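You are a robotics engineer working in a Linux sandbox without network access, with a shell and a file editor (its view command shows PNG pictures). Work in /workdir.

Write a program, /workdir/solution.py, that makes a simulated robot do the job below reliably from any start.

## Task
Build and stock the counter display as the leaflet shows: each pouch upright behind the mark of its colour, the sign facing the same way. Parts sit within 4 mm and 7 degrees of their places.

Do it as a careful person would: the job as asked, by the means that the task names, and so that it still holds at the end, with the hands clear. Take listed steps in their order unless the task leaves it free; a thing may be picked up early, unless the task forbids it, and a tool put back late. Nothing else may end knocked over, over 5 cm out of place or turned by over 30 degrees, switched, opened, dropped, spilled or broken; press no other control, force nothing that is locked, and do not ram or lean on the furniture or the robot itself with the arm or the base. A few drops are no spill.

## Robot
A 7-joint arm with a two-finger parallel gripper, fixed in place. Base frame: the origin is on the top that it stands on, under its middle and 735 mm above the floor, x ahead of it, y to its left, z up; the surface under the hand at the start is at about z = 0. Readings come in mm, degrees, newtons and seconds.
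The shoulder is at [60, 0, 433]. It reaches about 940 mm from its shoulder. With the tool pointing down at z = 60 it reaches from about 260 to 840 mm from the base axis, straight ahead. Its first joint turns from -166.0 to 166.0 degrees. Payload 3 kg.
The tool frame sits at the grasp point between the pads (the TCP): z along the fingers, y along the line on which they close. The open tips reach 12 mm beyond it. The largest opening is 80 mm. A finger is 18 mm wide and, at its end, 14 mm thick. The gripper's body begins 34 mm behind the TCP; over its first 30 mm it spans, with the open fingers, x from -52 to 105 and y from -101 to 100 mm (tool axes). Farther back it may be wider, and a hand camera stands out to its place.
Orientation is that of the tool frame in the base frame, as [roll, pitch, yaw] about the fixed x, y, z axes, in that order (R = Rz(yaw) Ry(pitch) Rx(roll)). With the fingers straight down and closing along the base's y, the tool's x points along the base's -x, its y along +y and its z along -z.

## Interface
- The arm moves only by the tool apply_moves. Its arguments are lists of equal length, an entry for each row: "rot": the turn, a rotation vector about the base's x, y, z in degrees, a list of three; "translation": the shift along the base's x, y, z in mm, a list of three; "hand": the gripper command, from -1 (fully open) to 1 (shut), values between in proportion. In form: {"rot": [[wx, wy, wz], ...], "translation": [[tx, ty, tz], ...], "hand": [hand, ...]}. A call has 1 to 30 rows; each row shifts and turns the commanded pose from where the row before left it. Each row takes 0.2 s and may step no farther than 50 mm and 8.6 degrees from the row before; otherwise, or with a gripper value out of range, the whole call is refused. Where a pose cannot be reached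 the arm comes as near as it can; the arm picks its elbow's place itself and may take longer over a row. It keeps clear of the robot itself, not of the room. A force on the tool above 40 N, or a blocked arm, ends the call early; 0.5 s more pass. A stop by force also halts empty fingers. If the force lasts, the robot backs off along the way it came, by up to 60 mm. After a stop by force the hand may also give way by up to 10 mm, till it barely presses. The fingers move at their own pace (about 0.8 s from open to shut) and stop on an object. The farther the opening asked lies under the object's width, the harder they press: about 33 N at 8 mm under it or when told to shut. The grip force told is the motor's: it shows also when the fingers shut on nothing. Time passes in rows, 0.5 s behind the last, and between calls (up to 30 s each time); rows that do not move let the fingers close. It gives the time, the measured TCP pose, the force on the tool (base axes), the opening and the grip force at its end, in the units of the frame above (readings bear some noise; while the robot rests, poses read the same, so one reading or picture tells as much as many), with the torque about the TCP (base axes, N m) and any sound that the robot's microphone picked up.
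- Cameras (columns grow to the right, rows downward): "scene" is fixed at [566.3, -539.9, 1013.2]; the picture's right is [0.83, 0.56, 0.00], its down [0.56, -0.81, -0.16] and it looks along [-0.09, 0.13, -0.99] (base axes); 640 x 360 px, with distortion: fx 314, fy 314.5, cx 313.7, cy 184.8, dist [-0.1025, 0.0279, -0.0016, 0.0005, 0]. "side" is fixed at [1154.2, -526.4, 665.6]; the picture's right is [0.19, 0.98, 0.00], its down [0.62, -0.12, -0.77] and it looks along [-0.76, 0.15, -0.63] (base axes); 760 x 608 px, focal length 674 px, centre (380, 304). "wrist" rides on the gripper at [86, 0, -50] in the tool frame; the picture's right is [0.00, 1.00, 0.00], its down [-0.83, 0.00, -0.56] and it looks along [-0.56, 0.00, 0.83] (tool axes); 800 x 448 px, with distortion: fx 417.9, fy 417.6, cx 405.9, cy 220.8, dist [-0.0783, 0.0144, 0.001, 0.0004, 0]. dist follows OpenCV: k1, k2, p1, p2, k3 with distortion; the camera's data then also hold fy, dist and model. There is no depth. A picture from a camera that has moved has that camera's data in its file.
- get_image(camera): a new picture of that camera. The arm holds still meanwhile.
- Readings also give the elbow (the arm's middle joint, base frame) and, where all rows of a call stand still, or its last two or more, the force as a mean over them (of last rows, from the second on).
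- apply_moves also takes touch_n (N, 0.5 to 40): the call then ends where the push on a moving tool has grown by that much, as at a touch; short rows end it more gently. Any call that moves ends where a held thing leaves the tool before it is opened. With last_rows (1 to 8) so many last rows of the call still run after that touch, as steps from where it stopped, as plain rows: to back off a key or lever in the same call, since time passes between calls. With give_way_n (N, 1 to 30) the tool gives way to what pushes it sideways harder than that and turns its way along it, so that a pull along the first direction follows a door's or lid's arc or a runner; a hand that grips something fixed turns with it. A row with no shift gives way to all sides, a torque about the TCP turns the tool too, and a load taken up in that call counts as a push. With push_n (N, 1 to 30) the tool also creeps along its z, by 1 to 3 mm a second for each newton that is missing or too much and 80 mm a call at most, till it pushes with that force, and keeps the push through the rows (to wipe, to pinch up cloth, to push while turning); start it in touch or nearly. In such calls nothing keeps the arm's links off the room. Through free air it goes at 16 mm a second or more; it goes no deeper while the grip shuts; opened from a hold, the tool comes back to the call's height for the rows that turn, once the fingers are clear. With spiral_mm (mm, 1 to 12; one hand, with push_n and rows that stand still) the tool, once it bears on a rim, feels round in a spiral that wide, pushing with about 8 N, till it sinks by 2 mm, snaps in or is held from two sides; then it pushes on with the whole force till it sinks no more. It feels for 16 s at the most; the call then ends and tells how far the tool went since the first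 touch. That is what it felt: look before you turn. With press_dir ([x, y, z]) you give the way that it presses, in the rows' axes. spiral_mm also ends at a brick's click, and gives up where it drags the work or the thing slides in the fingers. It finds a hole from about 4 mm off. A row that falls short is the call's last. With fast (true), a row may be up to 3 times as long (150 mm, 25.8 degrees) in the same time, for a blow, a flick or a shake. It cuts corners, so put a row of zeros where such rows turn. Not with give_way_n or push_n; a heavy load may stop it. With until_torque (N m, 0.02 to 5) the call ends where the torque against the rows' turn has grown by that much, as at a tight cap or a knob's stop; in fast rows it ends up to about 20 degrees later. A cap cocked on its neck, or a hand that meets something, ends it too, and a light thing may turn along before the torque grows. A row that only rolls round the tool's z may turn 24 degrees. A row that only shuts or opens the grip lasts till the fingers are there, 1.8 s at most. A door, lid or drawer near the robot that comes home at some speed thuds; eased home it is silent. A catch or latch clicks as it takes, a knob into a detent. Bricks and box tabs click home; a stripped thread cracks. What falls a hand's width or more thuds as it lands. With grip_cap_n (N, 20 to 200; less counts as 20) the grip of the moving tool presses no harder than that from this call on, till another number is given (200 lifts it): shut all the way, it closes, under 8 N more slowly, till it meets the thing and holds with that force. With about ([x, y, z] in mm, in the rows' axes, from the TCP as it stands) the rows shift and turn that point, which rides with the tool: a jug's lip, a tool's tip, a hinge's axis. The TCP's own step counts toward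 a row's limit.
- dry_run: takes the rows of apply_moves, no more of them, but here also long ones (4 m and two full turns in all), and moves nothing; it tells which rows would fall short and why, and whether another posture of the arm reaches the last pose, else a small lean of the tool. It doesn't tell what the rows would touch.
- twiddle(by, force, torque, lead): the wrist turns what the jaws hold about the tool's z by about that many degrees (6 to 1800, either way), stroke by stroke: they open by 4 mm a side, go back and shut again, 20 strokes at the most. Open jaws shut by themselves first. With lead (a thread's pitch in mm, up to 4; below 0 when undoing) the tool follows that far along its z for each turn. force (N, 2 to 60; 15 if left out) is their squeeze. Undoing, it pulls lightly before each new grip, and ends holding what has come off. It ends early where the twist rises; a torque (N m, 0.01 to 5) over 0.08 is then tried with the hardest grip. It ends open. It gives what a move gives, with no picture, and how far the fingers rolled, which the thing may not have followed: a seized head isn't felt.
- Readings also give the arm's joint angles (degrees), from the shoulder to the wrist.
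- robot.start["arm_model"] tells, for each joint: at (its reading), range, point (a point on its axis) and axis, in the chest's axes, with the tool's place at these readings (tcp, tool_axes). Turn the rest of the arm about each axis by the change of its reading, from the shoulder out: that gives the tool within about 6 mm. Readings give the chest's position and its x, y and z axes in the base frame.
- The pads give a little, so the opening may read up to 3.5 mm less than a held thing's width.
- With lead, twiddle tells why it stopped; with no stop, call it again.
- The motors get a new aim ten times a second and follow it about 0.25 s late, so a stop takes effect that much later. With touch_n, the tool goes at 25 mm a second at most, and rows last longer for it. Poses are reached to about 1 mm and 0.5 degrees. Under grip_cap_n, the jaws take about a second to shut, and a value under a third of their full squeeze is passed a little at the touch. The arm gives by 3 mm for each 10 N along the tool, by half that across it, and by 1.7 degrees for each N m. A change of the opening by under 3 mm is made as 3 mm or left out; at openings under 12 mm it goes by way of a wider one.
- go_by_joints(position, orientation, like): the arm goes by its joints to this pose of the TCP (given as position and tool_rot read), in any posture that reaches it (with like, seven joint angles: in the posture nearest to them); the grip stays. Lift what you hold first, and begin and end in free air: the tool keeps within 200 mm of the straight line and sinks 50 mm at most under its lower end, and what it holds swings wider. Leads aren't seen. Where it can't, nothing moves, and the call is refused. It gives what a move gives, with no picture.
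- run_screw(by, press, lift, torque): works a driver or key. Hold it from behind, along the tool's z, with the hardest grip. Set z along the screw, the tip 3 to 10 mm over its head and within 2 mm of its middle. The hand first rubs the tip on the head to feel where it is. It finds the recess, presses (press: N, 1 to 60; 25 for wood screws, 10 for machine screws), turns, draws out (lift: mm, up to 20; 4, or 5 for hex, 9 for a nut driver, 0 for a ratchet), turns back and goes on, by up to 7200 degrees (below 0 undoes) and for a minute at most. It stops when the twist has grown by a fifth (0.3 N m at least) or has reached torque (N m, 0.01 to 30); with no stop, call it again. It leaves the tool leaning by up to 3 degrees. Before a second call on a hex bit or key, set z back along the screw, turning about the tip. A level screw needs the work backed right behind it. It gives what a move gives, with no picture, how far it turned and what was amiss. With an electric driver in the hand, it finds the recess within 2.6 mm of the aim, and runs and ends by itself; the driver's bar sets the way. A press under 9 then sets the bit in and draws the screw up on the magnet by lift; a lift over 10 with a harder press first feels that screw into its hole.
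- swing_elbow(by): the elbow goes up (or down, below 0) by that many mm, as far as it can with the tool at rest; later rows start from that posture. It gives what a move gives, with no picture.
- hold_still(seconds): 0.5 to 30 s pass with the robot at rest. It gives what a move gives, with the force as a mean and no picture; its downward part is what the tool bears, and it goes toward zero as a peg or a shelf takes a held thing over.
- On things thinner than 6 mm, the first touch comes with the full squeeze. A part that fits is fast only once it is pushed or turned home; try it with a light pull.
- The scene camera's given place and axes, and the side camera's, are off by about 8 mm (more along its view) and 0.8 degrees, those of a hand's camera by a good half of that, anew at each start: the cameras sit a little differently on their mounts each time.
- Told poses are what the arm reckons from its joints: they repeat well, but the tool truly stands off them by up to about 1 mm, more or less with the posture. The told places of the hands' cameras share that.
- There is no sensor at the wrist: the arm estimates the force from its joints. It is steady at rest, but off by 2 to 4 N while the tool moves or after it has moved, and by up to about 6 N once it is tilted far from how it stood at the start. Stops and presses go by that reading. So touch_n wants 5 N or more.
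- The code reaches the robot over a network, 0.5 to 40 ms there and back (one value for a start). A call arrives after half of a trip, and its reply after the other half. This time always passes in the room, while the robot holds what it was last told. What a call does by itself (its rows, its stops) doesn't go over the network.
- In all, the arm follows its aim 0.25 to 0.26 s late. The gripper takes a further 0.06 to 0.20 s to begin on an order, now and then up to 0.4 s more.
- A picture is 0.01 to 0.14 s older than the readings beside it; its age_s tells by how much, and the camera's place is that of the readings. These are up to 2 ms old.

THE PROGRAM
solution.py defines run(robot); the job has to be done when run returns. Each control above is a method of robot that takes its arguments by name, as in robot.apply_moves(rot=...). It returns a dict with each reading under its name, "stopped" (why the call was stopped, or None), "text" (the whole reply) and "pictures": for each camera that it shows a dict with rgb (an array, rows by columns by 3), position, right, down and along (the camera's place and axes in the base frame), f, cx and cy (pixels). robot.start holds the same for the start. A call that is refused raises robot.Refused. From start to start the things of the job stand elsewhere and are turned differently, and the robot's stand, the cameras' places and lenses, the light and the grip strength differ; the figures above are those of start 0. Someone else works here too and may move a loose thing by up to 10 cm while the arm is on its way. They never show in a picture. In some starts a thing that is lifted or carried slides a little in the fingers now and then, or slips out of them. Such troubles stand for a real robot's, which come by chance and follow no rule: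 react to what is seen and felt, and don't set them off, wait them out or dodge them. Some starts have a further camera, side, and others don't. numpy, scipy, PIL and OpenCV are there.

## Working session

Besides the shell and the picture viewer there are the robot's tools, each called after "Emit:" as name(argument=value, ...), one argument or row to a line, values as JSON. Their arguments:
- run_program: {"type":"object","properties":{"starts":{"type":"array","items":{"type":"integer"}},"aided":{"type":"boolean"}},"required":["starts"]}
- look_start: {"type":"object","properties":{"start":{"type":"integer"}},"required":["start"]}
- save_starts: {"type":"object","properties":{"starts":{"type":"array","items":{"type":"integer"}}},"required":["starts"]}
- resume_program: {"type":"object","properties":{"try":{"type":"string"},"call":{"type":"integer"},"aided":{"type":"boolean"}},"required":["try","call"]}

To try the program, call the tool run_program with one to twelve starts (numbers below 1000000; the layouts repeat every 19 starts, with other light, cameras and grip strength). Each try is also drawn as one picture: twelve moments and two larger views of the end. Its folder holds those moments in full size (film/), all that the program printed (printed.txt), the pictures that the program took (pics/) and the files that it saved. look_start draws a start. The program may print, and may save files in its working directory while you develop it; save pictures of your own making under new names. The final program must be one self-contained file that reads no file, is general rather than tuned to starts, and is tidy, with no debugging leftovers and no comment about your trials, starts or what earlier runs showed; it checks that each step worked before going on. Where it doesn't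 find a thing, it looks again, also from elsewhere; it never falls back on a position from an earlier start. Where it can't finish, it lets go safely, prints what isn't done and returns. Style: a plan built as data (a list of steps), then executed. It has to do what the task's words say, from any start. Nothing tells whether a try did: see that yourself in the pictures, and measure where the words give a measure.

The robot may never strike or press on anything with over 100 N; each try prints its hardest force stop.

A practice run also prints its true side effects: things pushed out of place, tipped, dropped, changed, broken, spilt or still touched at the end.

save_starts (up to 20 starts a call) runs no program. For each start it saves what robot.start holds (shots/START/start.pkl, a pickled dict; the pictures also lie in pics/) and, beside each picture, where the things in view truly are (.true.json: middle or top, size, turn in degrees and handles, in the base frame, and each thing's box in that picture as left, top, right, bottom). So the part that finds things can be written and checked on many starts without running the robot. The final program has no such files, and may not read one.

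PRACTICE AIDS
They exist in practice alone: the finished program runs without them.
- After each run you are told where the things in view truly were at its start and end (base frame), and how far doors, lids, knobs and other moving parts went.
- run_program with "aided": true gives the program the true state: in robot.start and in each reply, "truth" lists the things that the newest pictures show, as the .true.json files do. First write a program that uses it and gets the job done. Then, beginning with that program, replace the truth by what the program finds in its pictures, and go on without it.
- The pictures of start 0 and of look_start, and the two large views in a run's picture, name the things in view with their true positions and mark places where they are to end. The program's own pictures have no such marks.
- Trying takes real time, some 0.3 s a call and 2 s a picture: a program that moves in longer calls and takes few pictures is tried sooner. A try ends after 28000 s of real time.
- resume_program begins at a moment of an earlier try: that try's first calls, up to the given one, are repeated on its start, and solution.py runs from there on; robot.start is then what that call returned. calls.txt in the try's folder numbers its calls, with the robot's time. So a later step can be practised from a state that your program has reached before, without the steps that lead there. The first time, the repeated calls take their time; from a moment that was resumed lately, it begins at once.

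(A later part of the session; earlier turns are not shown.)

```bash
cd /workdir; cat src/50_finding.py src/55_astray.py
```

```text
# ---------------------------------------------------------------- finding things by their colours

@lru_cache(maxsize=None)
def stencils(patch, cell):
    """For each turn, weights on the grid that add up a patch and take away a ring round it."""
    x, y, length, width, _ = patch
    reach = cell * math.ceil((math.hypot(abs(x) + length, abs(y) + width) + 16) / cell)
    cells = np.arange(-reach, reach + 1, cell)
    grid = np.stack(np.meshgrid(cells, cells, [0.0]), -1)[:, :, 0]
    result = []
    for yaw in range(0, 360, cell):
        local = apply(spin(z=-yaw), grid)
        outside = np.maximum(np.abs(local[..., 0] - x) - length, np.abs(local[..., 1] - y) - width)
        core, ring = np.clip(0.5 - outside / cell, 0, 1), np.clip(2 - np.abs(outside - 10) / cell, 0, 1)
        result.append((core / core.sum() - ring / ring.sum()).astype(np.float32))
    return result


def plane_grid(centre, radius, cell, height=0.0):
    cells = np.arange(-radius, radius + 1, cell)
    return np.stack(np.meshgrid(cells + centre[0], cells + centre[1], [height]), -1)[:, :, 0]


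def coloured(views, colour, grid, others=()):
    """For each view, how well each point of a grid shows a colour (0 if it is hidden), and whether it is in sight."""
    seen = np.array([view.open_to(grid.reshape(-1, 3), None, others).reshape(grid.shape[:2]) for view in views])
    return np.array([sample(view.likeness(colour), view.project(grid)).clip(0) for view in views]) * seen, seen


def guesses(views, kind, centre, radius, cell, others=()):
    """Upright things whose coloured patches show at the same place in all the views: (score, thing), best first."""
    grid = plane_grid(centre, radius, cell, kind.floor)

    @lru_cache(maxsize=None)
    def response(patch, colour):
        values, seen = coloured(views, colour, grid + (0, 0, patch[4]), others)
        plane = np.exp((np.log(values + 0.08) * seen).sum(0) / seen.sum(0).clip(1)) * (seen.sum(0) >= min(2, len(views)))
        return np.array([cv2.filter2D(plane.astype(np.float32), -1, stencil) for stencil in stencils(patch, cell)])

    found = []
    for colours in kind.colourings:
        scores = np.mean([response(patch, colour) for patch, colour in zip(kind.patches, colours)], 0)
        scores = scores[:180 // cell] if kind.reversible else scores
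        for _ in range(10):
            turn, row, column = np.unravel_index(scores.argmax(), scores.shape)
            if scores[turn, row, column] < 0.15:
                break
            found.append((scores[turn, row, column], Thing(kind, shift(*grid[row, column]) @ spin(z=cell * turn), colours)))
            near = (turn + np.arange(-60 // cell, 60 // cell + 1)) % len(scores)
            spot = np.abs(apply(inv(found[-1][1].pose), grid)[..., :2] - kind.shape.middle[:2]) < kind.shape.half[:2] + 12
            scores[(near[:, None], *np.nonzero(spot.all(2)))] = 0
    return sorted(found, key=lambda guess: -guess[0])


def facing(views, sign, others):
    """The sign's pose with its print on its front, or None if neither face shows enough."""
    votes = []
    for view in views:
        slant = unit(view.eye[:3, 3] - sign.middle) @ sign.pose[:3, 1]
        points = apply(sign.pose, box(np.arange(-90, 90, 1.5), (math.copysign(3, slant),), np.arange(38, 60, 1.5)))
        points = points[view.open_to(points, None, others)]
        if abs(slant) > 0.18 and len(points) > 1000:
            red, green, _ = sample(view.smooth, view.project(points)[None])[0].clip(0).T + 8
            printed = np.ptp(np.percentile(np.log(green / red), (10, 90))) > 0.12
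            votes.append(-slant if printed else slant)
    return sign.pose @ spin(z=0 if sum(votes) > 0 else 180) if votes else None


def identify(views, kind, centre, known, wanted):
    """The standing parts of a kind, other than the known ones, whose colours and edges the views show."""
    fits = []
    inside = [guess for guess in guesses(views, kind, centre, 300, 3, known) if math.dist(guess[1].middle, centre) < 250]
    for score, guess in inside[:wanted + 12]:
        if not any(guess.overlaps(other) for other in known):
            fit = fit_edges(views, kind.shape, guess.pose, (4, 4, 0.6, 0.3, 0.3, 3), known, kind.axes)
            if fit.good(kind.sure - 0.1):
                fits.append((fit.support + fit.ends + score, replace(guess, pose=fit.pose)))
    found = []
    for _, thing in sorted(fits, key=lambda fit: -fit[0]):
        if len(found) < wanted and not any(thing.overlaps(other) for other in known + found):
            found.append(thing)
    return found


def leaflet_in(views, centre, known):
    """The leaflet faces the work: printed paper in nearly all views, with the counter showing round its foot."""
    @lru_cache(maxsize=None)
    def shown(colour, height, quantile):
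        values, seen = coloured(views, colour, plane_grid(centre, 700, 10, height))
        rank = np.rint((seen.sum(0) - 1).clip(0) * quantile).astype(int)
        return np.where(seen.any(0), np.take_along_axis(np.sort(values + 2 * ~seen, 0), rank[None], 0)[0], 0.1)

    across = np.linspace(-200, 200, 21)
    tests = [('counter', 0, 0.85, box(across, (-14,), (0,)))]
    tests += [('counter', 0, 0.85, box((x, 1.08 * x), (-5, 10, 25), (0,))) for x in (-222, 222)]
    tests += [('paper', z, 0.3, box(across, (0.7 * z,), (0,))) for z in (6, 45, 90)]
    tests += [('pink', z, 0.6, box(across, (0.7 * z,), (0,))) for z in (45, 125)]
    bearings, distances, turns = box(np.arange(0, 360, 2.5), range(130, 400, 10), range(-39, 40, 3)).T
    poses = shift(*centre[:2]) @ yawed(bearings) @ nudge(np.outer(distances, (0, 1, 0, 0, 0, 0))) @ yawed(turns)
    scores = 0
    for *test, points in tests:
        columns, rows = np.rint((apply(poses, points) - centre)[..., :2] / 10 + 70).astype(int).T
        scores = scores + np.log(0.03 + shown(*test)[rows, columns].mean(0))
    fit = fit_edges(views, leaflet_shape(0), poses[scores.argmax()], (20, 7, 0.5, 0.5, 0.5, 3), known, np.eye(4))
    return Thing(LEAFLET, fit.pose) if scores.max() > -7.5 and fit.good(0.45) else None


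def next_lead(hints, visited):
    """The place most worth a look, from hints (worth, place) and the places looked at already."""
    worth, places = (np.array(column, float) for column in zip(*hints))
    for place in visited:
        worth *= 1 - 0.8 * np.exp(-(np.linalg.norm((places - place)[:, :2], axis=1) / 150) ** 2)
    near = np.linalg.norm(places - places[worth.argmax()], axis=1) < 200
    return np.average(places[near], axis=0, weights=worth[near] ** 3)


def ring(centre, radius):
    return [centre + apply(spin(z=angle), (radius, 0, 0)) for angle in range(0, 360, 60)]


def counter_tint(views, base):
    """The colour of the counter's top, from just round the base."""
    points = apply(base.pose, np.vstack([np.linspace(*side, 25) for side in outline(box((-130, 130), (-80, 80), (0,))[[0, 1, 3, 2]])]))
    tints = [sample(view.tint, view.project(points)[None])[0, view.open_to(points, None, [base])] for view in views]
    return np.median(np.vstack(tints), axis=0)


# ---------------------------------------------------------------- finding parts that have fallen

@lru_cache(maxsize=None)
def facets(kind):
    """Points spread evenly over what is coloured of a part, and the normals there.  A label counts most."""
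    corners = np.vstack([kind.shape.points, box((-20, 20), (-5, 5), (7,))]) if kind is POUCH else kind.shape.hull
    hull = ConvexHull(corners)
    triangles = corners[hull.simplices]
    areas = np.linalg.norm(np.cross(triangles[:, 1] - triangles[:, 0], triangles[:, 2] - triangles[:, 0]), axis=1)
    chosen = np.searchsorted(np.cumsum(areas) / areas.sum(), (np.arange(160) + 0.5) / 160)
    points = (np.random.default_rng(0).dirichlet(np.ones(3), len(chosen))[:, :, None] * triangles[chosen]).sum(1)
    weights = np.where(points[:, 2] > 61, 2.5, 0.7) if kind is POUCH else np.ones(len(points))
    return points, hull.equations[chosen, :3] * weights[:, None]


def distinct(kind, poses, count):
    """The first poses that put a part elsewhere than those before them."""
    marks = apply(poses, kind.shape.middle + box(*zip(-kind.shape.half, kind.shape.half)))
    chosen, left = [], np.ones(len(poses), bool)
    while left.any() and len(chosen) < count:
        chosen.append(left.argmax())
        left &= np.linalg.norm(marks[:, :, None] - marks[chosen[-1]], axis=3).min(2).mean(1) > 9
    return poses[chosen]


class Evidence:
    """Where the views show a part's colour that no known thing accounts for."""

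    def __init__(self, views, kind, colour, known):
        self.kind, self.random, self.layers = kind, np.random.default_rng(0), []
        for view in views:
            alike = np.isfinite(view.depths([thing for thing in known if thing.shows(colour)]))
            gains = np.interp(cv2.GaussianBlur(view.likeness(colour), (0, 0), 1.5), (0, 0.3, 0.9), (-1, 0, 1))
            explained = cv2.dilate(alike.astype(np.uint8), np.ones((7, 7))) > 0
            self.layers.append((view, np.where(explained, np.minimum(gains, 0.2), gains), view.depths(known)))

    def at(self, points):
        """For each view, from 1 where a point has that colour to -1 where it has not."""
        for view, gains, depths in self.layers:
            pixels = view.project(points)
            columns, rows = np.moveaxis(np.clip(np.rint(pixels), 0, view.size - 1).astype(int), -1, 0)
            shown = view.contains(pixels) & ((points - view.eye[:3, 3]) @ view.eye[:3, 2] < depths[rows, columns] + 5)
            yield view, np.where(shown, gains[rows, columns], -0.1)

    def sunk(self, poses):
        return -apply(poses, self.kind.shape.hull)[..., 2].min(1).clip(max=0)

    def score(self, poses):
        """How much of that colour the part covers in each pose, less what else it covers."""
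        points, normals = facets(self.kind)
        points, total = apply(poses, points), 0
        for view, gains in self.at(points):
            sights = view.eye[:3, 3] - points.mean(1)
            sights = np.einsum('nij,ni->nj', poses[:, :3, :3], sights / np.linalg.norm(sights, axis=1, keepdims=True))
            total = total + (gains * (sights @ normals.T).clip(0)).mean(1)
        return 4 * total / len(self.layers) - 0.03 * self.sunk(poses)

    def scatter(self, seeds, count=9000):
        """Poses near those in which a part may rest, each with some point of it on a seed; the best first."""
        random = self.random
        poses = nudge(random.normal(size=(count, 6)) * (0, 0, 0, 15, 15, 0)) @ yawed(random.uniform(0, 360, count))
        poses = poses @ random.choice(STANCES, count)
        anchors = np.einsum('nij,nj->ni', poses[:, :3, :3], random.choice(facets(self.kind)[0], count))
        poses[:, :3, 3] = random.choice(seeds, count) - anchors
        poses[:, 2, 3] += self.sunk(poses)
        return poses[np.argsort(-self.score(poses))]

    def improve(self, poses, sizes):
        """Lets each pose climb by random steps of these sizes; the best first."""
        middle, rows = shift(*self.kind.shape.middle), np.arange(len(poses))
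        for size in sizes:
            shape = (len(poses), 1500 // len(poses), 6)
            steps = size * self.random.normal(size=shape) * self.random.uniform(0, 1.2, shape)
            steps[:, 0] = 0
            trials = poses[:, None] @ middle @ nudge(steps.reshape(-1, 6)).reshape(*shape[:2], 4, 4) @ inv(middle)
            poses = trials[rows, self.score(trials.reshape(-1, 4, 4)).reshape(shape[:2]).argmax(1)]
        return poses[np.argsort(-self.score(poses))]


def find_astray(views, kind, colour, centre, known):
    """A part at any height and tilt, from its colour and its edges, or None."""
    evidence = Evidence(views, kind, colour, known)
    grid = box(*[np.arange(middle - 280, middle + 281, 8) for middle in centre[:2]], np.arange(4, 200, 8))
    seeds = grid[np.mean([gains for _, gains in evidence.at(grid)], 0) > 0.25]
    if len(seeds) < 5:
        return None
    poses = evidence.improve(distinct(kind, evidence.scatter(seeds), 50), (10, 8, 6))
    poses = evidence.improve(distinct(kind, poses, 14), (5, 4, 3))
    lengthwise = shift(*kind.shape.middle) @ spin(y=90 * (kind.shape.half.argmax() == 2))
    rolls = [lengthwise @ spin(z=end) @ spin(x=roll) @ inv(lengthwise) for end in (0, 180) for roll in range(0, 360, 90)]
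    poses = evidence.improve(np.array([place @ roll for place in distinct(kind, poses, 3) for roll in rolls]), (7, 5, 4, 3, 2, 1.5))
    scores, found = evidence.score(poses), []
    for place, score in zip(poses[:10], scores):
        if score > max(0.12, 0.6 * scores[0]):
            fit = fit_edges(views, kind.shape, place, (4, 4, 4, 4, 4, 4), known)
            fit = fit_edges(views, kind.shape, fit.pose, (1.5, 1.5, 1.5, 2, 2, 2), known)
            found.append((fit, score / scores[0], evidence.score(fit.pose[None])[0]))
    return found
```

```bash
cd /workdir; cat src/60_job.py
```

```text
# ---------------------------------------------------------------- getting about and looking

ALL_ROUND = np.arange(0, 360, 30)
ASKANCE = np.array([60, -60, 90, -90, 120, -120, 30, -30])
# Doubts for edge fits: shifts along and turns about the x, y and z of a part or, for a held one, of the tool.
STILL = (1.5, 1.5, 0.6, 0.3, 0.3, 0.7)
ACROSS = (0.3, 1.2, 0.4, 0.3, 0.3, 0.7)
SEATED = (1.5, 1.5, 1.5, 1.5, 1, 1)
ROUGH = (7, 7, 10, 1.2, 1.2, 3)
FIRM = (0.6, 1.2, 0.6, 0.5, 0.4, 0.4)
SLID = (3, 1.2, 6, 0.6, 4, 0.5)
SWUNG = (3, 1.2, 6, 0.6, 14, 0.5)


def heading_of(tool):
    return yaw_of(tool @ spin(z=90)) - 90


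class Workplace:
    """What is known to stand about and to be in the hand, and the moves and looks that rest on that."""

    def __init__(self, robot):
        self.arm = Arm(robot)
        self.planner = Planner(self.arm.kinematics)
        self.things = []        # the base and all known parts but the held one
        self.base = None
        self.held = None
        self.grip = None        # the tool in the frame of the held part, as last seen
        self.taken = None       # the same, as it was taken or after it last slid

    def others(self, thing):
        return [other for other in self.things if other is not thing]

    def built(self):
        return [thing for thing in self.things if thing.step]

    def hand(self):
        return Hand(self.arm.asked_opening if self.held is None else 6, self.held, self.grip)

    def move(self, *goals, **options):
        stopped = self.arm.glide(*goals, **options)
        if stopped:
            raise Trouble(f'a move was stopped: {stopped}')

    def rise(self):
        path = self.planner.climb(self.arm.aim, self.arm.joints, self.hand(), cloud_of(self.things), CRUISE)
        self.move(*[tool for tool, _ in path[1:]])

    def travel(self, goal):
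        """To a pose in free air: straight if that is easy, else up, over by the joints, and down."""
        arm, hand, cloud = self.arm, self.hand(), cloud_of(self.things)
        if self.planner.straight(arm.aim, goal, arm.joints, hand, cloud):
            return self.move(goal)
        joints, strain = arm.kinematics.solve([goal])
        if np.isinf(strain[0]):
            raise Trouble('a pose is out of reach')
        down = self.planner.climb(goal, joints[0], hand, cloud, CRUISE)[::-1]
        self.rise()
        stopped = arm.swing(*down[0])
        if stopped:
            raise Trouble(f'a swing was stopped: {stopped}')
        self.move(*[tool for tool, _ in down[1:]])

    def look(self):
        view = self.arm.look()
        if self.held:
            self.measure_grip(view)
            view.carried = [replace(self.held, pose=view.tool @ inv(self.grip))]
        return view

    def look_at(self, target, distance, headings=ALL_ROUND, count=1, over=0):
        camera = self.arm.told_mount @ spin(x=7, y=22 if self.held else 0)
        tools = self.planner.vantages(target, distance, headings, camera, self.hand(), cloud_of(self.things),
                                      count, over)
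        bearing = self.arm.kinematics.bearing(target)
        views = []
        for tool in sorted(tools, key=lambda tool: wrap(bearing - heading_of(tool) + 45)):
            self.travel(tool)
            views.append(self.look())
        return views

    def fit(self, thing, views, doubt=STILL):
        """Fits a thing that stands on the counter; the doubt's x runs along it."""
        place = thing.pose if thing.step else levelled(thing.pose, thing.kind.floor)
        return fit_edges(views, thing.shape, place, doubt, self.others(thing), thing.kind.axes)

    def holds(self):
        return 0.4 * self.held.kind.pinch < self.arm.opening < self.held.kind.pinch + 2.5

    def measure_grip(self, view):
        """Where the held part sits between the pads.  A pouch shows too little of itself edge-on."""
        part, place = self.held, view.tool @ inv(self.taken)
        if not self.holds():
            raise Trouble(f'the {part.kind.name} has left the hand')
        if part.kind is POUCH:
            return
        fit = firm = fit_edges([view], part.shape, place, FIRM, self.things, self.taken)
        for doubt in (SLID, SWUNG) if firm.support < 0.62 else ():
            loose = fit_edges([view], part.shape, place, doubt, self.things, self.taken)
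            if loose.support > fit.support + 0.15 and loose.count > 0.6 * firm.count:
                fit = loose
        if not fit.good(0.45, 15):
            raise Trouble(f'the {part.kind.name} is not in the hand as it was')
        self.grip = inv(fit.pose) @ view.tool
        if fit is not firm:
            self.taken = self.grip

    def measure_display(self, views):
        """Corrects the display's pose; where little of the base shows, the parts in it must show where they were."""
        fit = self.fit(self.base, views)
        if fit.good(0.65):
            return self.move_display(fit.pose)
        fits = [fit] + [self.fit(part, views) for part in self.built() if part.kind is not POUCH]
        if sum(fit.count * (0.55 - fit.support) for fit in fits) > 8:
            raise Trouble('the display is not where it was')

    def move_display(self, place):
        change = place @ inv(self.base.pose)
        for thing in [self.base] + self.built():
            thing.pose = change @ thing.pose


class Scout(Workplace):
    """Finds the base and the loose parts."""

    calibrated = False

    def high(self):
        return 200 if self.held else CRUISE - 15

    def overview_hints(self, kinds):
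        view = self.arm.overview()
        gaze = apply(view.eye, (0, 0, -view.eye[2, 3] / view.eye[2, 2]))
        found = [guess for kind in kinds for guess in guesses([view], kind, gaze, 510, 5)[:6]]
        return [(score, thing.middle) for score, thing in found] + [(0.1, place) for place in ring(gaze, 200)]

    def find_display(self):
        visited = []
        for _ in range(5):
            headings = ALL_ROUND
            if self.base and not visited:
                lead = self.base.middle
                headings = yaw_of(self.base.pose) + 90 + np.array([0, 25, -25, 50, -50, 75, -75])
            else:
                lead = next_lead(self.overview_hints([BASE]), visited)
            visited.append(lead)
            views = self.look_at(lead, 440, np.roll(headings, 4 * len(visited) - 4), over=self.high())
            if views and self.spot_display(views, lead) and self.pin_display():
                return
        raise Trouble('the base is not to be found')

    def spot_display(self, views, centre):
        kind = replace(BASE, colourings=(self.base.colours,)) if self.built() else BASE
        fits = []
        for _, guess in guesses(views, kind, centre, 240, 4)[:4]:
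            parts = [replace(part, pose=guess.pose @ inv(self.base.pose) @ part.pose) for part in self.built()]
            fits.append((fit_edges(views, BASE.shape, guess.pose, ROUGH, parts), guess))
        fit, guess = max(fits, key=lambda fit: fit[0].support, default=(Fit(None), None))
        if not fit.good(0.6, 60):
            return False
        if self.base is None:
            self.base = guess
            self.things.append(guess)
        self.base.colours = guess.colours
        self.move_display(fit.pose)
        return True

    def pin_display(self):
        """Measures the base closely.  The first time, it also shows how the hand camera sits on its mount."""
        arm = self.arm
        if self.calibrated:
            fit = self.fit(self.base, self.look_at(self.base.middle, 350, count=2, over=190), (3, 3, 0.6, 0.3, 0.3, 1))
            if fit.good():
                self.move_display(fit.pose)
            return fit.good()
        views = self.look_at(self.base.middle, 310, count=6, over=190)
        mount, place, quality = calibrate(views, BASE.shape, self.base.pose, arm.mount)
        if len(views) > 2 and quality > 0.8:
            arm.mount, self.base.pose, self.calibrated = mount, place, True
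        return self.calibrated

    def missing(self):
        """How many parts of each kind are not known."""
        known = [thing.kind for thing in self.things + [self.held] if thing]
        counts = {kind: sum(step.kind is kind for step in PLAN) - known.count(kind) for kind in PARTS}
        return {kind: count for kind, count in counts.items() if count > 0}

    def find_parts(self, former):
        visited = []
        while self.missing() and len(visited) < 7:
            hints = [(1.0, thing.middle) for thing in former if thing.kind in self.missing()]
            if len(visited) > 1 or not hints:
                hints += self.overview_hints(kind for kind in self.missing() if kind is not SIDE)
                hints += [(0.35, thing.middle) for thing in self.others(self.base) if not thing.step]
                hints += [(0.2, place) for place in ring(self.base.middle, 280)]
            lead = next_lead([hint for hint in hints if 140 < math.dist(hint[1], self.base.middle) < 480], visited)
            views = self.look_at(lead, 420, ALL_ROUND + 15 * len(visited), count=3, over=self.high())
            visited.append(lead)
            if views:
                self.spot_parts(views, lead)

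    def spot_parts(self, views, centre):
        first = len(self.things)
        for kind, count in self.missing().items():
            self.things += identify(views, kind, centre, self.things, count)
        for part in self.things[first:]:
            fit = self.fit(part, views)
            part.pose = fit.pose
            place = facing(views, part, self.others(part)) if part.kind is SIGN else fit.pose
            if part.kind.proved(fit) and fit.count > 50 and place is not None:
                part.pose = place
            else:
                self.things.remove(part)

    def survey(self):
        self.rise()
        former = [thing for thing in self.others(self.base) if not thing.step]
        self.things = [thing for thing in self.things if thing not in former]
        try:
            self.find_display()
        except Trouble:
            self.things += former
            raise
        self.find_parts(former)


# ---------------------------------------------------------------- the job

class Job(Scout):
    def select(self, step, failed):
        """The part for a step and the grasp for it.  The back row gets the pouches that are harder to take."""
        parts = [part for part in self.things if part.step is step] or [
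            part for part in self.things if part.kind is step.kind and not part.step
            and (step.mark is None or part.colours[0] == self.base.colours[step.mark])]
        options = [(part, self.planner.choose(part, step, self.base.pose, self.others(part), failed)) for part in parts]
        options = [option for option in options if option[1]]
        if not options:
            raise Trouble(f'no {step.kind.name} can be taken' if parts else f'no {step.kind.name} is to be found')
        return (max if step.kind is POUCH and not failed else min)(options, key=lambda option: option[1].cost)

    def locate(self, part, views, doubt):
        fit = self.fit(part, views, doubt)
        if not (part.kind.proved(fit, 0.08) if doubt is STILL else fit.good(part.kind.sure - 0.12, 10)):
            raise Trouble(f'the {part.kind.name} is not where it was')
        part.pose = fit.pose

    def take(self, part, grasp, failed):
        arm, depth = self.arm, part.kind.depth
        if abs(arm.asked_opening - AJAR) > 1:
            arm.grip(AJAR)
        if not part.step:
            headings = heading_of(grasp.pick(part.pose)) + ASKANCE
            self.locate(part, self.look_at(part.middle, 150 + part.shape.radius, headings, count=2), STILL)
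        self.travel(shift(z=depth + 18) @ grasp.pick(part.pose))
        self.locate(part, [self.look()], ACROSS)
        goal = grasp.pick(part.pose)
        failed.append(grasp.grip)
        self.move(shift(z=depth + 4) @ goal)
        self.move(goal, pace=4, touch_n=TOUCH)
        arm.trim(goal)
        arm.grip(0)
        self.things.remove(part)
        self.held, self.grip, self.taken = part, grasp.grip, grasp.grip
        part.step = part.seated = None
        if not self.holds():
            raise Trouble(f'the fingers did not get the {part.kind.name}')
        self.move(shift(z=22) @ arm.aim, pace=5)
        self.look()

    def tool_for(self, place):
        """The tool's pose with the held part at a pose in the base's frame."""
        return self.base.pose @ place @ self.grip

    def sight(self):
        """Measures the held part and the display in one picture.  Returns the part's pose in the base's frame."""
        view = self.look()
        self.measure_display([view])
        return inv(self.base.pose) @ view.tool @ inv(self.grip)

    def feel(self, *places, touch=TOUCH):
        """Moves the held part slowly through poses in the base's frame.  False if it meets something."""
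        lag = self.arm.aim @ inv(self.arm.tool)
        return not self.arm.glide(*[lag @ self.tool_for(place) for place in places], pace=2, touch_n=touch)

    def hover(self, place, lead, within):
        self.move(self.tool_for(place), pace=6)
        self.arm.trim(self.tool_for(place), apply(inv(self.grip), lead), within)

    def slot_in(self, seat, entry, hop):
        """A side has next to no play, so its back corner goes in first and is drawn to the slot's end."""
        corner = (0, 53, 0)

        def tilted(y, z, tilt, x=0.0):
            return shift(x, y, entry + z) @ seat @ shift(*corner) @ spin(x=-tilt) @ inv(shift(*corner))

        for offset in (hop[0], hop[0] / 2):
            self.hover(tilted(-2.5, 2, 4, offset), corner, 0.25)
            if self.feel(tilted(-2.5, -4.5, 4, offset)):
                self.feel(tilted(1, -4.5, 4), tilted(1.3, -4.5, 1), tilted(0.8, -7, 0), tilted(0.3, -entry - 2, 0),
                          touch=TOUCH + 2)
                return

    def tip_in(self, seat, entry, hop):
        """The step block's ends don't show while it is held, so one goes in well short and makes room for the other."""
        end = math.copysign(1, hop[0])
        corner = (90.3 * end, 0, 0)

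        def tilted(x, z, tilt):
            return shift(x * end, 0, entry + z) @ seat @ shift(*corner) @ spin(y=tilt * end) @ inv(shift(*corner))

        self.hover(tilted(-6, 3, 4), corner, 0.5)
        self.feel(tilted(-6, -7, 4), tilted(2.5, -7, 4), tilted(2.5, -7, 0), tilted(0, -10, 0))

    def set_in(self, step, seat, height, hop):
        self.hover(shift(*hop, height) @ seat, (0, 0, 0), 0.5)
        end = shift(*np.clip(hop, -1, 1), 0.3 if step.kind is POUCH else -1.5) @ seat
        self.feel(*([shift(*hop, height - 10) @ seat] if height > 14 else []), end)

    def seat(self, step):
        part = self.held
        grasp = self.planner.best_seating([Grasp(self.grip)], step, self.base.pose, cloud_of(self.things), least=0.3)
        if grasp is None:
            raise Trouble(f'the {part.kind.name} cannot be seated as it is held')
        seat = grasp.seat
        aside = shift(y=-85) if step.kind is STEP else np.eye(4)
        self.travel(self.tool_for(aside @ shift(z=205 - step.seat[2]) @ seat))
        self.sight()
        self.move(self.tool_for(aside @ shift(z=step.entry + 16) @ seat))
        self.move(self.tool_for(aside @ shift(z=step.entry + 6) @ seat), pace=4, touch_n=TOUCH)
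        self.sight()
        height = step.entry + 4
        for hop in step.kind.hops:
            if step.kind is SIDE:
                self.slot_in(seat, step.entry, hop)
            elif step.kind is STEP and height > step.entry:
                self.tip_in(seat, step.entry, hop)
            else:
                self.set_in(step, seat, height, hop)
            place = self.sight()
            short = np.abs(apply(place, part.shape.corners) - apply(seat, part.shape.corners))[:, 2].max()
            if short < step.kind.slack:
                part.pose, part.step = self.base.pose @ place, step
                return
            if gap(self.grip, grasp.grip)[1] > 9:
                break
            height = step.entry + 3 if step.kind is SIDE else short + 3
            self.move(shift(z=max(0, seat[2, 3] + height - place[2, 3])) @ self.arm.aim, pace=6)
        raise Trouble(f'the {step.name} will not go in')

    def release(self):
        part, self.held = self.held, None
        self.things.append(part)
        self.arm.grip(AJAR)
        self.move(shift(z=part.kind.depth + 12) @ self.arm.aim, pace=10)
        return part

    def put_back(self):
        """Stands the held part where it was taken from."""
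        goal = self.held.pose @ self.grip
        self.travel(shift(z=30) @ goal)
        self.arm.trim(shift(z=30) @ goal)
        self.arm.glide(shift(z=-31) @ self.arm.aim, pace=2, touch_n=TOUCH)
        self.release()

    def judge(self, part, views, doubt, tolerance):
        """Measures a part in the display."""
        turn = 180 * round(yaw_of(inv(self.base.pose) @ part.pose) / 180)
        goal = self.base.pose @ shift(*part.step.seat) @ spin(z=turn)
        fit = fit_edges(views, part.shape, goal, doubt, self.others(part))
        part.seated = None
        if fit.count > 15 and part.kind.proved(fit, 0.1):
            middle = shift(*part.shape.middle)
            x, y, z, *turn = difference(goal @ middle, fit.pose @ middle)
            part.pose = fit.pose
            part.seated = bool(math.hypot(x, y) < tolerance and abs(z) < 3 and np.linalg.norm(turn) < 5.5)

    def inspect(self, part, tolerance):
        """Checks that a part sits as it should, with a second, fuller look if it seems not to."""
        headings, views = heading_of(self.arm.aim) + ASKANCE, []
        for doubt in (SEATED, 2.5 * np.array(SEATED)):
            views += self.look_at(part.middle, 270, ALL_ROUND if views else headings, count=2 + bool(views))
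            self.measure_display(views)
            self.judge(part, views, doubt, tolerance)
            if part.seated:
                return
        if part.seated is None:
            self.things.remove(part)
        raise Trouble(f'the {part.step.name} does not sit as it should')

    def perform(self, step, failed):
        part = next((part for part in self.built() if part.step is step), None)
        if part is None or part.seated is False:
            if self.held is None:
                part, grasp = self.select(step, failed)
                self.take(part, grasp, failed)
            self.seat(step)
            part = self.release()
        self.inspect(part, 2.6 if len(failed) < 2 else 3.5)

    def review(self):
        views = self.look_at(apply(self.base.pose, (0, 0, 80)), 330, count=3)
        self.measure_display(views)
        for part in self.built():
            if part.kind not in (SIDE, STEP):
                self.judge(part, views, SEATED, 3.5)
                part.seated = part.seated or None

    def free_hand(self, keep):
        """Opens a hand that has lost its part, and puts back a part that is not to be kept."""
        if self.held and not self.holds():
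            self.held = None
            self.arm.grip(AJAR)
        if self.held and not keep:
            self.put_back()

    def attempt(self, action, *arguments):
        """Tries an action till it works; after each setback all is looked over anew.  Returns whether it worked."""
        troubled = None
        for count in range(6):
            try:
                if count or self.base is None:
                    keep, troubled = self.held is not troubled, self.held
                    self.free_hand(keep)
                    self.survey()
                action(*arguments)
                return True
            except (Trouble, self.arm.robot.Refused) as trouble:
                print(f'Setback: {trouble}')
                self.arm.aim = self.arm.tool
                if 'to be found' in str(trouble) and count > 1:
                    break
        return False

    def undone(self):
        return [step for step in PLAN if not any(part.step is step and part.seated for part in self.things)]

    def work_through(self, steps):
        return all(self.attempt(self.perform, step, []) for step in steps)

    def run(self):
        if self.work_through(PLAN) and self.attempt(self.review):
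            self.work_through(self.undone())
        try:
            self.free_hand(keep=False)
            self.rise()
        except Trouble as trouble:
            print(f'Setback: {trouble}')
        print('Not done: ' + ', '.join(step.name for step in self.undone()) if self.undone() else 'The display is done.')


def run(robot):
    Job(robot).run()
```

```bash
cd /workdir; cat dev/build.sh dev/conf.py dev/hooks.py dev/astray.py dev/drops.py dev/dropdata.py dev/shots.py dev/final.py dev/leaf.py
```

```text
#!/bin/bash
# usage: build.sh [final | extra dev files...]
cd /workdir
if [ "$1" = final ]; then cat src/*.py > solution.py; else
{ cat src/*.py; cat dev/conf.py dev/hooks.py; for f in "$@"; do cat dev/$f.py; done; } > solution.py; fi
python3 -m py_compile solution.py && wc -l solution.py

VERBOSE = False
LOGFITS = ('fit', 'measure_grip', 'judge', 'spot_display')
TRACED = ('survey', 'spot_parts', 'select', 'take', 'seat', 'release', 'inspect', 'put_back', 'review')
SPEAK = ('run', 'attempt')


# ================================================================ development hooks
import pickle, time, sys, traceback
np.set_printoptions(precision=2, suppress=True, linewidth=170)
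SHOTS, TRUTH, CTX = [], {}, {}
import builtins
_LOG = []


def print(*a, **k):
    _LOG.append(' '.join(str(x) for x in a))
    if sys._getframe(1).f_code.co_name in SPEAK:
        builtins.print(*a)


_KINDS = {'display base': BASE, 'display side': SIDE, 'blue step block': STEP, 'pink rail': RAIL, 'yellow sign board': SIGN, 'chilli pouch': POUCH, 'lime pouch': POUCH, 'cheese pouch': POUCH}
_COL = {'chilli pouch': ('red',) * 3, 'lime pouch': ('green',) * 3, 'cheese pouch': ('yellow',) * 3}


class Spy:
    def __init__(self, robot):
        self._r, self.start, self.Refused, self.n = robot, robot.start, robot.Refused, 0

    def __getattr__(self, name):
        def call(**k):
            self.n += 1
            r = getattr(self._r, name)(**k)
            if name == 'get_image':
                CTX['pic'] = r['pictures'][k['camera']]
                CTX['truth'] = r.get('truth')
            elif name != 'hold_still' and (r.get('stopped') or 'ound' in r['text'] or 'short' in r['text'] or VERBOSE):
                print(f"  [{self.n}] {name} t={r['time']} p={r['position']} F={r['wrist_force']} o={r['opening']} j={np.round(r['joint angles']).astype(int).tolist()} stop={str(r['stopped'])[:60]}",
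                      [l for l in r['text'].split('\n') if 'ound' in l or 'short' in l])
            return r
        return call


def _events(job, view, truth):
    known = TRUTH.setdefault('known', [])
    held = None
    if job.held is not None and view.tool is not None:
        want = apply(view.tool @ inv(job.grip), job.held.shape.middle)
        cands = [t for t in truth if _KINDS.get(t['name']) is job.held.kind]
        held = min(cands, key=lambda t: np.linalg.norm(want - t['centre']), default=None)
        if held is None:
            print('    EVENT held thing not in view', view.number)
        else:
            off = (view.tool @ inv(job.grip))[:3, :3].T @ (held['centre'] - want)
            line = f"held {held['name']} v{view.number} off {off} tilt {held['tilt']} o={view.opening}"
            (event if np.linalg.norm(off) > 4 else print)('    ' + line)
    for t in truth:
        if t is held or 'yaw' not in t or 'tilt' not in t:
            continue
        same = [k for k in known if k['name'] == t['name']]
        if not any(np.linalg.norm(np.subtract(k['centre'], t['centre'])) < 2.5 and abs(wrap(k['yaw'] - t['yaw'])) < 2.5 and abs(k['tilt'] - t['tilt']) < 3 for k in same):
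            placed = [x for x in job.things if x.step and _KINDS.get(t['name']) is x.kind and np.linalg.norm(x.middle - t['centre']) < 3.5 and t['tilt'] < 4]
            if TRUTH.get('begun') and not placed:
                near = min(same, key=lambda k: np.linalg.norm(np.subtract(k['centre'], t['centre'])), default=None)
                if near:
                    event(f"    moved v{view.number} call {job.arm.robot.n} {t['name']} {t['centre']} yaw {t['yaw']} tilt {t['tilt']} from {near['centre']} yaw {near['yaw']}")
            known.append(t)
    TRUTH['begun'] = True


def event(*a):
    TRUTH['events'] = TRUTH.get('events', 0) + 1
    _LOG.append('EVENT ' + ' '.join(map(str, a)))
    if TRUTH['events'] <= 2:
        builtins.print(*a)


def _keep(view, cam):
    job = CTX['job']
    pic = dict(CTX['pic']); pic['rgb'] = cv2.imencode('.jpg', np.ascontiguousarray(pic['rgb'][..., ::-1]), [cv2.IMWRITE_JPEG_QUALITY, 97, cv2.IMWRITE_JPEG_SAMPLING_FACTOR, cv2.IMWRITE_JPEG_SAMPLING_FACTOR_444])[1]
    stack = [f.name for f in traceback.extract_stack() if f.name not in ('look', '_look', '_keep', 'wrapped', '_overview', '<listcomp>')][-3:]
    SHOTS.append(dict(pic=pic, cam=cam, call=job.arm.robot.n, tool=view.tool, opening=view.opening, mount=job.arm.mount, stack=stack, truth=CTX['truth'],
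                      things=[(t.kind.name, t.pose, t.colours, t.step and t.step.name) for t in job.things],
                      held=job.held and (job.held.kind.name, job.grip, job.held.colours)))
    view.number = len(SHOTS) - 1
    _events(job, view, CTX['truth'] or [])
    return view


_look0, _over0, _fit0 = Arm.look, Arm.overview, fit_edges
Arm.look = lambda self: _keep(_look0(self), 'wrist')
Arm.overview = lambda self: _keep(_over0(self), 'scene')


def fit_edges(views, shape, place, doubt, others=(), pivot=None):
    f = _fit0(views, shape, place, doubt, others, pivot)
    who = sys._getframe(1).f_code.co_name.replace('<genexpr>', 'measure_grip')
    if who in LOGFITS:
        piv = shift(*shape.middle) if pivot is None else pivot
        name = [k.name for k in _KINDS.values() if k.shape is shape]
        print(f"    fit {who} {name[:1]} v{[getattr(v, 'number', -1) for v in views]} d={difference(place @ piv, f.pose @ piv)} s={f.support:.2f} n={f.count:.0f} ends={f.ends:.2f}")
    return f


_lead0, _cal0 = next_lead, calibrate


def next_lead(hints, visited):
    r = _lead0(hints, visited)
    print('    lead', r, 'of', [(round(float(w), 2), *np.round(p[:2]).astype(int).tolist()) for w, p in sorted(hints, key=lambda h: -h[0])[:5]])
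    return r


def calibrate(*a):
    r = _cal0(*a)
    print('    mount', difference(np.eye(4), r[0]), 'quality %.2f' % r[2], 'views', len(a[0]), 'base', difference(np.eye(4), r[1]))
    return r


def _traced(name):
    f = getattr(Job, name)

    def wrapped(self, *a, **k):
        t = time.process_time()
        print(f"[{self.arm.robot.n}] t={self.arm.reading['time']} {name}", *[x.name for x in a if isinstance(x, Step)])
        r = f(self, *a, **k)
        if name in ('spot_parts', 'survey'):
            print('    missing', {k.name: n for k, n in self.missing().items()}, 'cpu %.1f' % (time.process_time() - t))
        if name == 'select':
            g = r[1]; print('    grasp', g.grip[:3, 3], 'z', g.grip[:3, 2], 'x', g.grip[:3, 0], 'lean', g.lean, 'cost %.1f' % g.cost, 'at', r[0].pose[:3, 3], 'seat', g.seat[:3, 3], 'cpu %.1f' % (time.process_time() - t))
        return r
    setattr(Job, name, wrapped)


for _n in TRACED:
    _traced(_n)


def run(robot):
    t = time.process_time()
    job = CTX['job'] = Job(Spy(robot))
    try:
        job.run()
    except Exception:
        print(traceback.format_exc()[-250:])
    if job.base:
        print('   base', np.round(job.base.pose[:2, 3], 1), '%.1f' % yaw_of(job.base.pose), 'marks', job.base.colours)
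    print('END calls', job.arm.robot.n, 'pics', len(SHOTS), 'time', job.arm.reading['time'], 'cpu %.0f' % (time.process_time() - t))
    open('log.txt', 'w').write('\n'.join(_LOG) + '\n')
    pickle.dump(SHOTS, open('shots.pkl', 'wb'))
import sys; sys.path.insert(0,'/workdir/dev')
from drops import *
def case(d):
    run,S,k,c,at,a,b=d
    V=[view_of(s) for s in S[a:b] if s['cam']=='wrist']; T=things_of(S[a])
    L=[t for s in S for t in s['truth'] if 'leaflet' in t['name']][0]
    T.append(Thing(LEAFLET,shift(*L['centre'][:2])@spin(z=L['yaw'])@shift(y=-96.5)))
    tr={tuple(t['centre']):t for s in S[a:b] for t in s['truth'] if KINDS.get(t['name']) is k and (k is not POUCH or COL[t['name']][0]==c)}
    tr=[t for t in tr.values() if not any(x.kind is k and np.linalg.norm(x.middle-t['centre'])<12 for x in T)]
    return V,T,tr
if __name__=='__main__':
  D=list(drops())
  for i in map(int,sys.argv[1:]) if sys.argv[1:] else range(len(D)):
    run,S,k,c,at,a,b=D[i]; V,T,tr=case(D[i]); t=time.time()
    G=find_astray(V,k,c,at,T) or []
    G.sort(key=lambda g:-(g[0].support+0.5*g[2]/max(x[2] for x in G)))
    print(i,k.name,'%.0fs'%(time.time()-t),[t['tilt'] for t in tr],' | '.join('s%.2f n%d c%.2f e%.0f t%.0f'%(f.support,f.count,c2,min([np.linalg.norm(apply(f.pose,k.shape.middle)-t['centre']) for t in tr],default=-1),tilt_of(f.pose)) for f,c1,c2 in G[:4]),flush=True)
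    pickle.dump([(f.pose) for f,_,_ in G],open(f'/tmp/astray_{i}.pkl','wb'))
import sys,re; sys.path.insert(0,'/workdir/dev')
from shots import *
def drops(runs=('17/0','17/4','17/5','17/9','17/13','17/17')):
    for run in runs:
        r,st=run.split('/'); S=shots(run)
        for l in open(f'/workdir/runs/{int(r):03d}_start{st}/log.txt'):
            if l.startswith('DROP'):
                m=re.match(r'DROP (.*) (\w+) \[(.*)\] (\d+) (\d+)',l)
                yield run,S,BYNAME[m[1]],m[2],np.array(m[3].split(),float),int(m[4]),int(m[5])
def crop(v,at,im=None,half=150,s=1):
    im=np.ascontiguousarray(v.rgb[...,::-1]) if im is None else im
    c=v.project(np.array(at,float))*s
    return cv2.getRectSubPix(im,(int(2*half*s),int(2*half*s*.8)),tuple(map(float,c)))
if __name__=='__main__':
    ims=[]
    for i,(run,S,k,c,at,a,b) in enumerate(drops()):
        v=view_of(S[a+1]); im=crop(v,at,half=160); cv2.putText(im,f'{i} {k.name} {c}',(4,16),0,.55,(255,255,255),2); ims.append(im)
    cv2.imwrite('/tmp/v.png',tile(ims,6))


def run(robot):
    job = CTX['job'] = Job(Spy(robot))
    rng = np.random.default_rng(int(abs(robot.start['position'][0] * 10)))
    order = {0: [0, 3, 6, 7, 12, 2], 1: [3, 4, 8, 9, 1, 10], 2: [2, 12, 11, 6, 0, 5]}[int(rng.integers(3))]
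    try:
        job.survey()
        for k in order:
            step = PLAN[k]
            try:
                part, grasp = job.select(step, [])
                was = part.middle
                job.take(part, grasp, [])
                job.rise()
                goal = job.tool_for(shift(z=205 - step.seat[2]) @ grasp.seat)
                goal[2, 3] = max(goal[2, 3], job.arm.aim[2, 3])
                mid = between(job.arm.aim, goal, rng.uniform(0.3, 1.0))
                job.travel(mid)
                at = job.arm.tool[:3, 3] * (1, 1, 0) + (0, 0, 20)
                job.held = None
                job.arm.grip(40)
                job.arm.rest(2)
                first = len(SHOTS)
                job.look_at(at, 420, ALL_ROUND, count=3, over=CRUISE - 15)
                job.arm.overview()
                print('DROP', step.kind.name, part.colours[0], at, first, len(SHOTS))
            except Trouble as t:
                print('trouble', t)
                job.arm.aim = job.arm.tool
                if job.held:
                    job.held = None
                    job.arm.grip(40)
    except Exception:
        print(traceback.format_exc()[-350:])
    open('log.txt', 'w').write('\n'.join(_LOG) + '\n')
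    pickle.dump(SHOTS, open('shots.pkl', 'wb'))
"""python3 dev/shots.py RUN cols scale overlay(0/1) n n n ... -> /tmp/v.png"""
import sys; sys.path.insert(0,'/workdir/dev')
from lib import *
BYNAME={k.name:k for k in KINDS.values()}
def shots(run):
    r,_,st=str(run).partition('/'); d=glob.glob(f'/workdir/runs/{int(r):03d}_start{st or "*"}')[0]
    S=pickle.load(open(d+'/shots.pkl','rb'))
    ref=next(s for s in S if s['cam']=='wrist' and np.abs(s['mount']-np.eye(4)).max()>0)
    base=[t for t in things_of(ref) if t.kind is BASE][0]
    tint=counter_tint([view_of(s,ref['mount']) for s in S[2:8] if s['cam']=='wrist'],base)
    for s in S: s['tint']=tint
    return S
def view_of(s,mount=None):
    p=dict(s['pic']); p['rgb']=np.ascontiguousarray(cv2.imdecode(p['rgb'],1)[...,::-1]); v=View(p)
    v.tool,v.opening,v.counter_tint=s['tool'],s['opening'],s.get('tint')
    if s['cam']=='wrist': v.eye=v.told@(s['mount'] if mount is None else mount)
    return v
def things_of(s):
    return [Thing(BYNAME[n],p,(c,)*3 if isinstance(c,str) else c,st and [x for x in PLAN if x.name==st][0]) for n,p,c,st in s['things']]
def held_of(s):
    return s['held'] and Thing(BYNAME[s['held'][0]],s['tool']@inv(s['held'][1]),s['held'][2])
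def tile(ims,cols):
    h=max(i.shape[0] for i in ims); w=max(i.shape[1] for i in ims)
    ims=[np.pad(i,((0,h-i.shape[0]),(0,w-i.shape[1]),(0,0))) for i in ims]
    while len(ims)%cols: ims.append(ims[0]*0)
    return np.vstack([np.hstack(ims[i:i+cols]) for i in range(0,len(ims),cols)])
if __name__=='__main__':
    S=shots(sys.argv[1]); cols=int(sys.argv[2]); sc=float(sys.argv[3]); ims=[]
    if len(sys.argv)==5:
        for i,s in enumerate(S): print(i,s['call'],s['cam'],s['stack'],s['held'] and s['held'][0])
        sys.exit()
    for n in map(int,sys.argv[5:]):
        s=S[n]; v=view_of(s); im=cv2.resize(np.ascontiguousarray(v.rgb[...,::-1]),None,fx=sc,fy=sc,interpolation=cv2.INTER_CUBIC if sc>1 else cv2.INTER_AREA)
        if sys.argv[4]=='1':
            T=things_of(s)+([held_of(s)] if s['held'] else [])
            for t in T: im=draw(v,[(t.shape,t.pose)],im,sc,[o for o in T if o is not t])
        cv2.putText(im,str(n),(4,18),0,.6,(255,255,255),2); ims.append(im)
    cv2.imwrite('/tmp/v.png',tile(ims,cols))
"""true errors of the placed parts against the true base, from the last truth seen (aided runs)"""
import sys; sys.path.insert(0,'/workdir/dev')
from shots import *
for run in sys.argv[1:]:
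    S=shots(run); last=S[-3:]
    T={(t['name'],tuple(t['centre'])):t for s in last for t in (s['truth'] or []) if t['name'] in KINDS}.values()
    b=[t for t in T if t['name']=='display base']
    if not b: print(run,'no base'); continue
    b=b[0]; est=[p for n,p,c,st in S[-1]['things'] if n=='base'][0]
    yaw=yaw_of(est)
    B=shift(*b['centre'][:2])@spin(z=yaw); out=[]
    for st in PLAN:
        want=apply(shift(*st.seat),st.kind.shape.middle)
        c=[(np.linalg.norm(apply(inv(B),t['centre'])-want),i,t) for i,t in enumerate(T) if KINDS[t['name']] is st.kind]
        if not c: out.append('-'); continue
        d,_,t=min(c); e=apply(inv(B),t['centre'])-want
        out.append('-' if d>20 else f"{e[0]:.1f},{e[1]:.1f},{e[2]:.0f}/{max(t['tilt'],abs((t['yaw']-yaw+90)%180-90)):.0f}")
    print(run,'est-true',(est[:2,3]-b['centre'][:2]).round(1),round(wrap(yaw-b['yaw']),1),'\n  ',' '.join(out[:6]),'\n  ',' '.join(out[6:]))
import sys; sys.path.insert(0,'/workdir/dev')
from shots import *
for run in ['16/%d'%i for i in (0,1,2,3,4,5,6,11,15,16,17,18)]+['15/%d'%i for i in (7,8,9,10,12,13,14)]:
    S=shots(run); n=next(i for i,s in enumerate(S) if 'take' in s['stack']); m=S[n]['mount']; T=things_of(S[n]); B=[t for t in T if t.kind is BASE][0]
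    L=[t for s in S for t in s['truth'] if 'leaflet' in t['name']][0]; P=shift(*L['centre'][:2])@spin(z=L['yaw'])@shift(y=-96.5)
    out=[]
    for V in ([view_of(s,m) for s in S[:n] if s['cam']=='wrist'],[view_of(s,m) for s in S[:8] if s['cam']=='wrist']):
        t=time.time(); sc,ps=find_leaflet(V,B.middle); b=ps[sc.argmax()]
        far=np.linalg.norm((ps-b)[:,:3,3],axis=1)>150
        out.append('%d %.0fs %.1f %s second %.1f'%(len(V),time.time()-t,sc.max(),difference(P,b)[[0,1,5]].round(),sc[far].max()))
    print(run,' | '.join(out))
```

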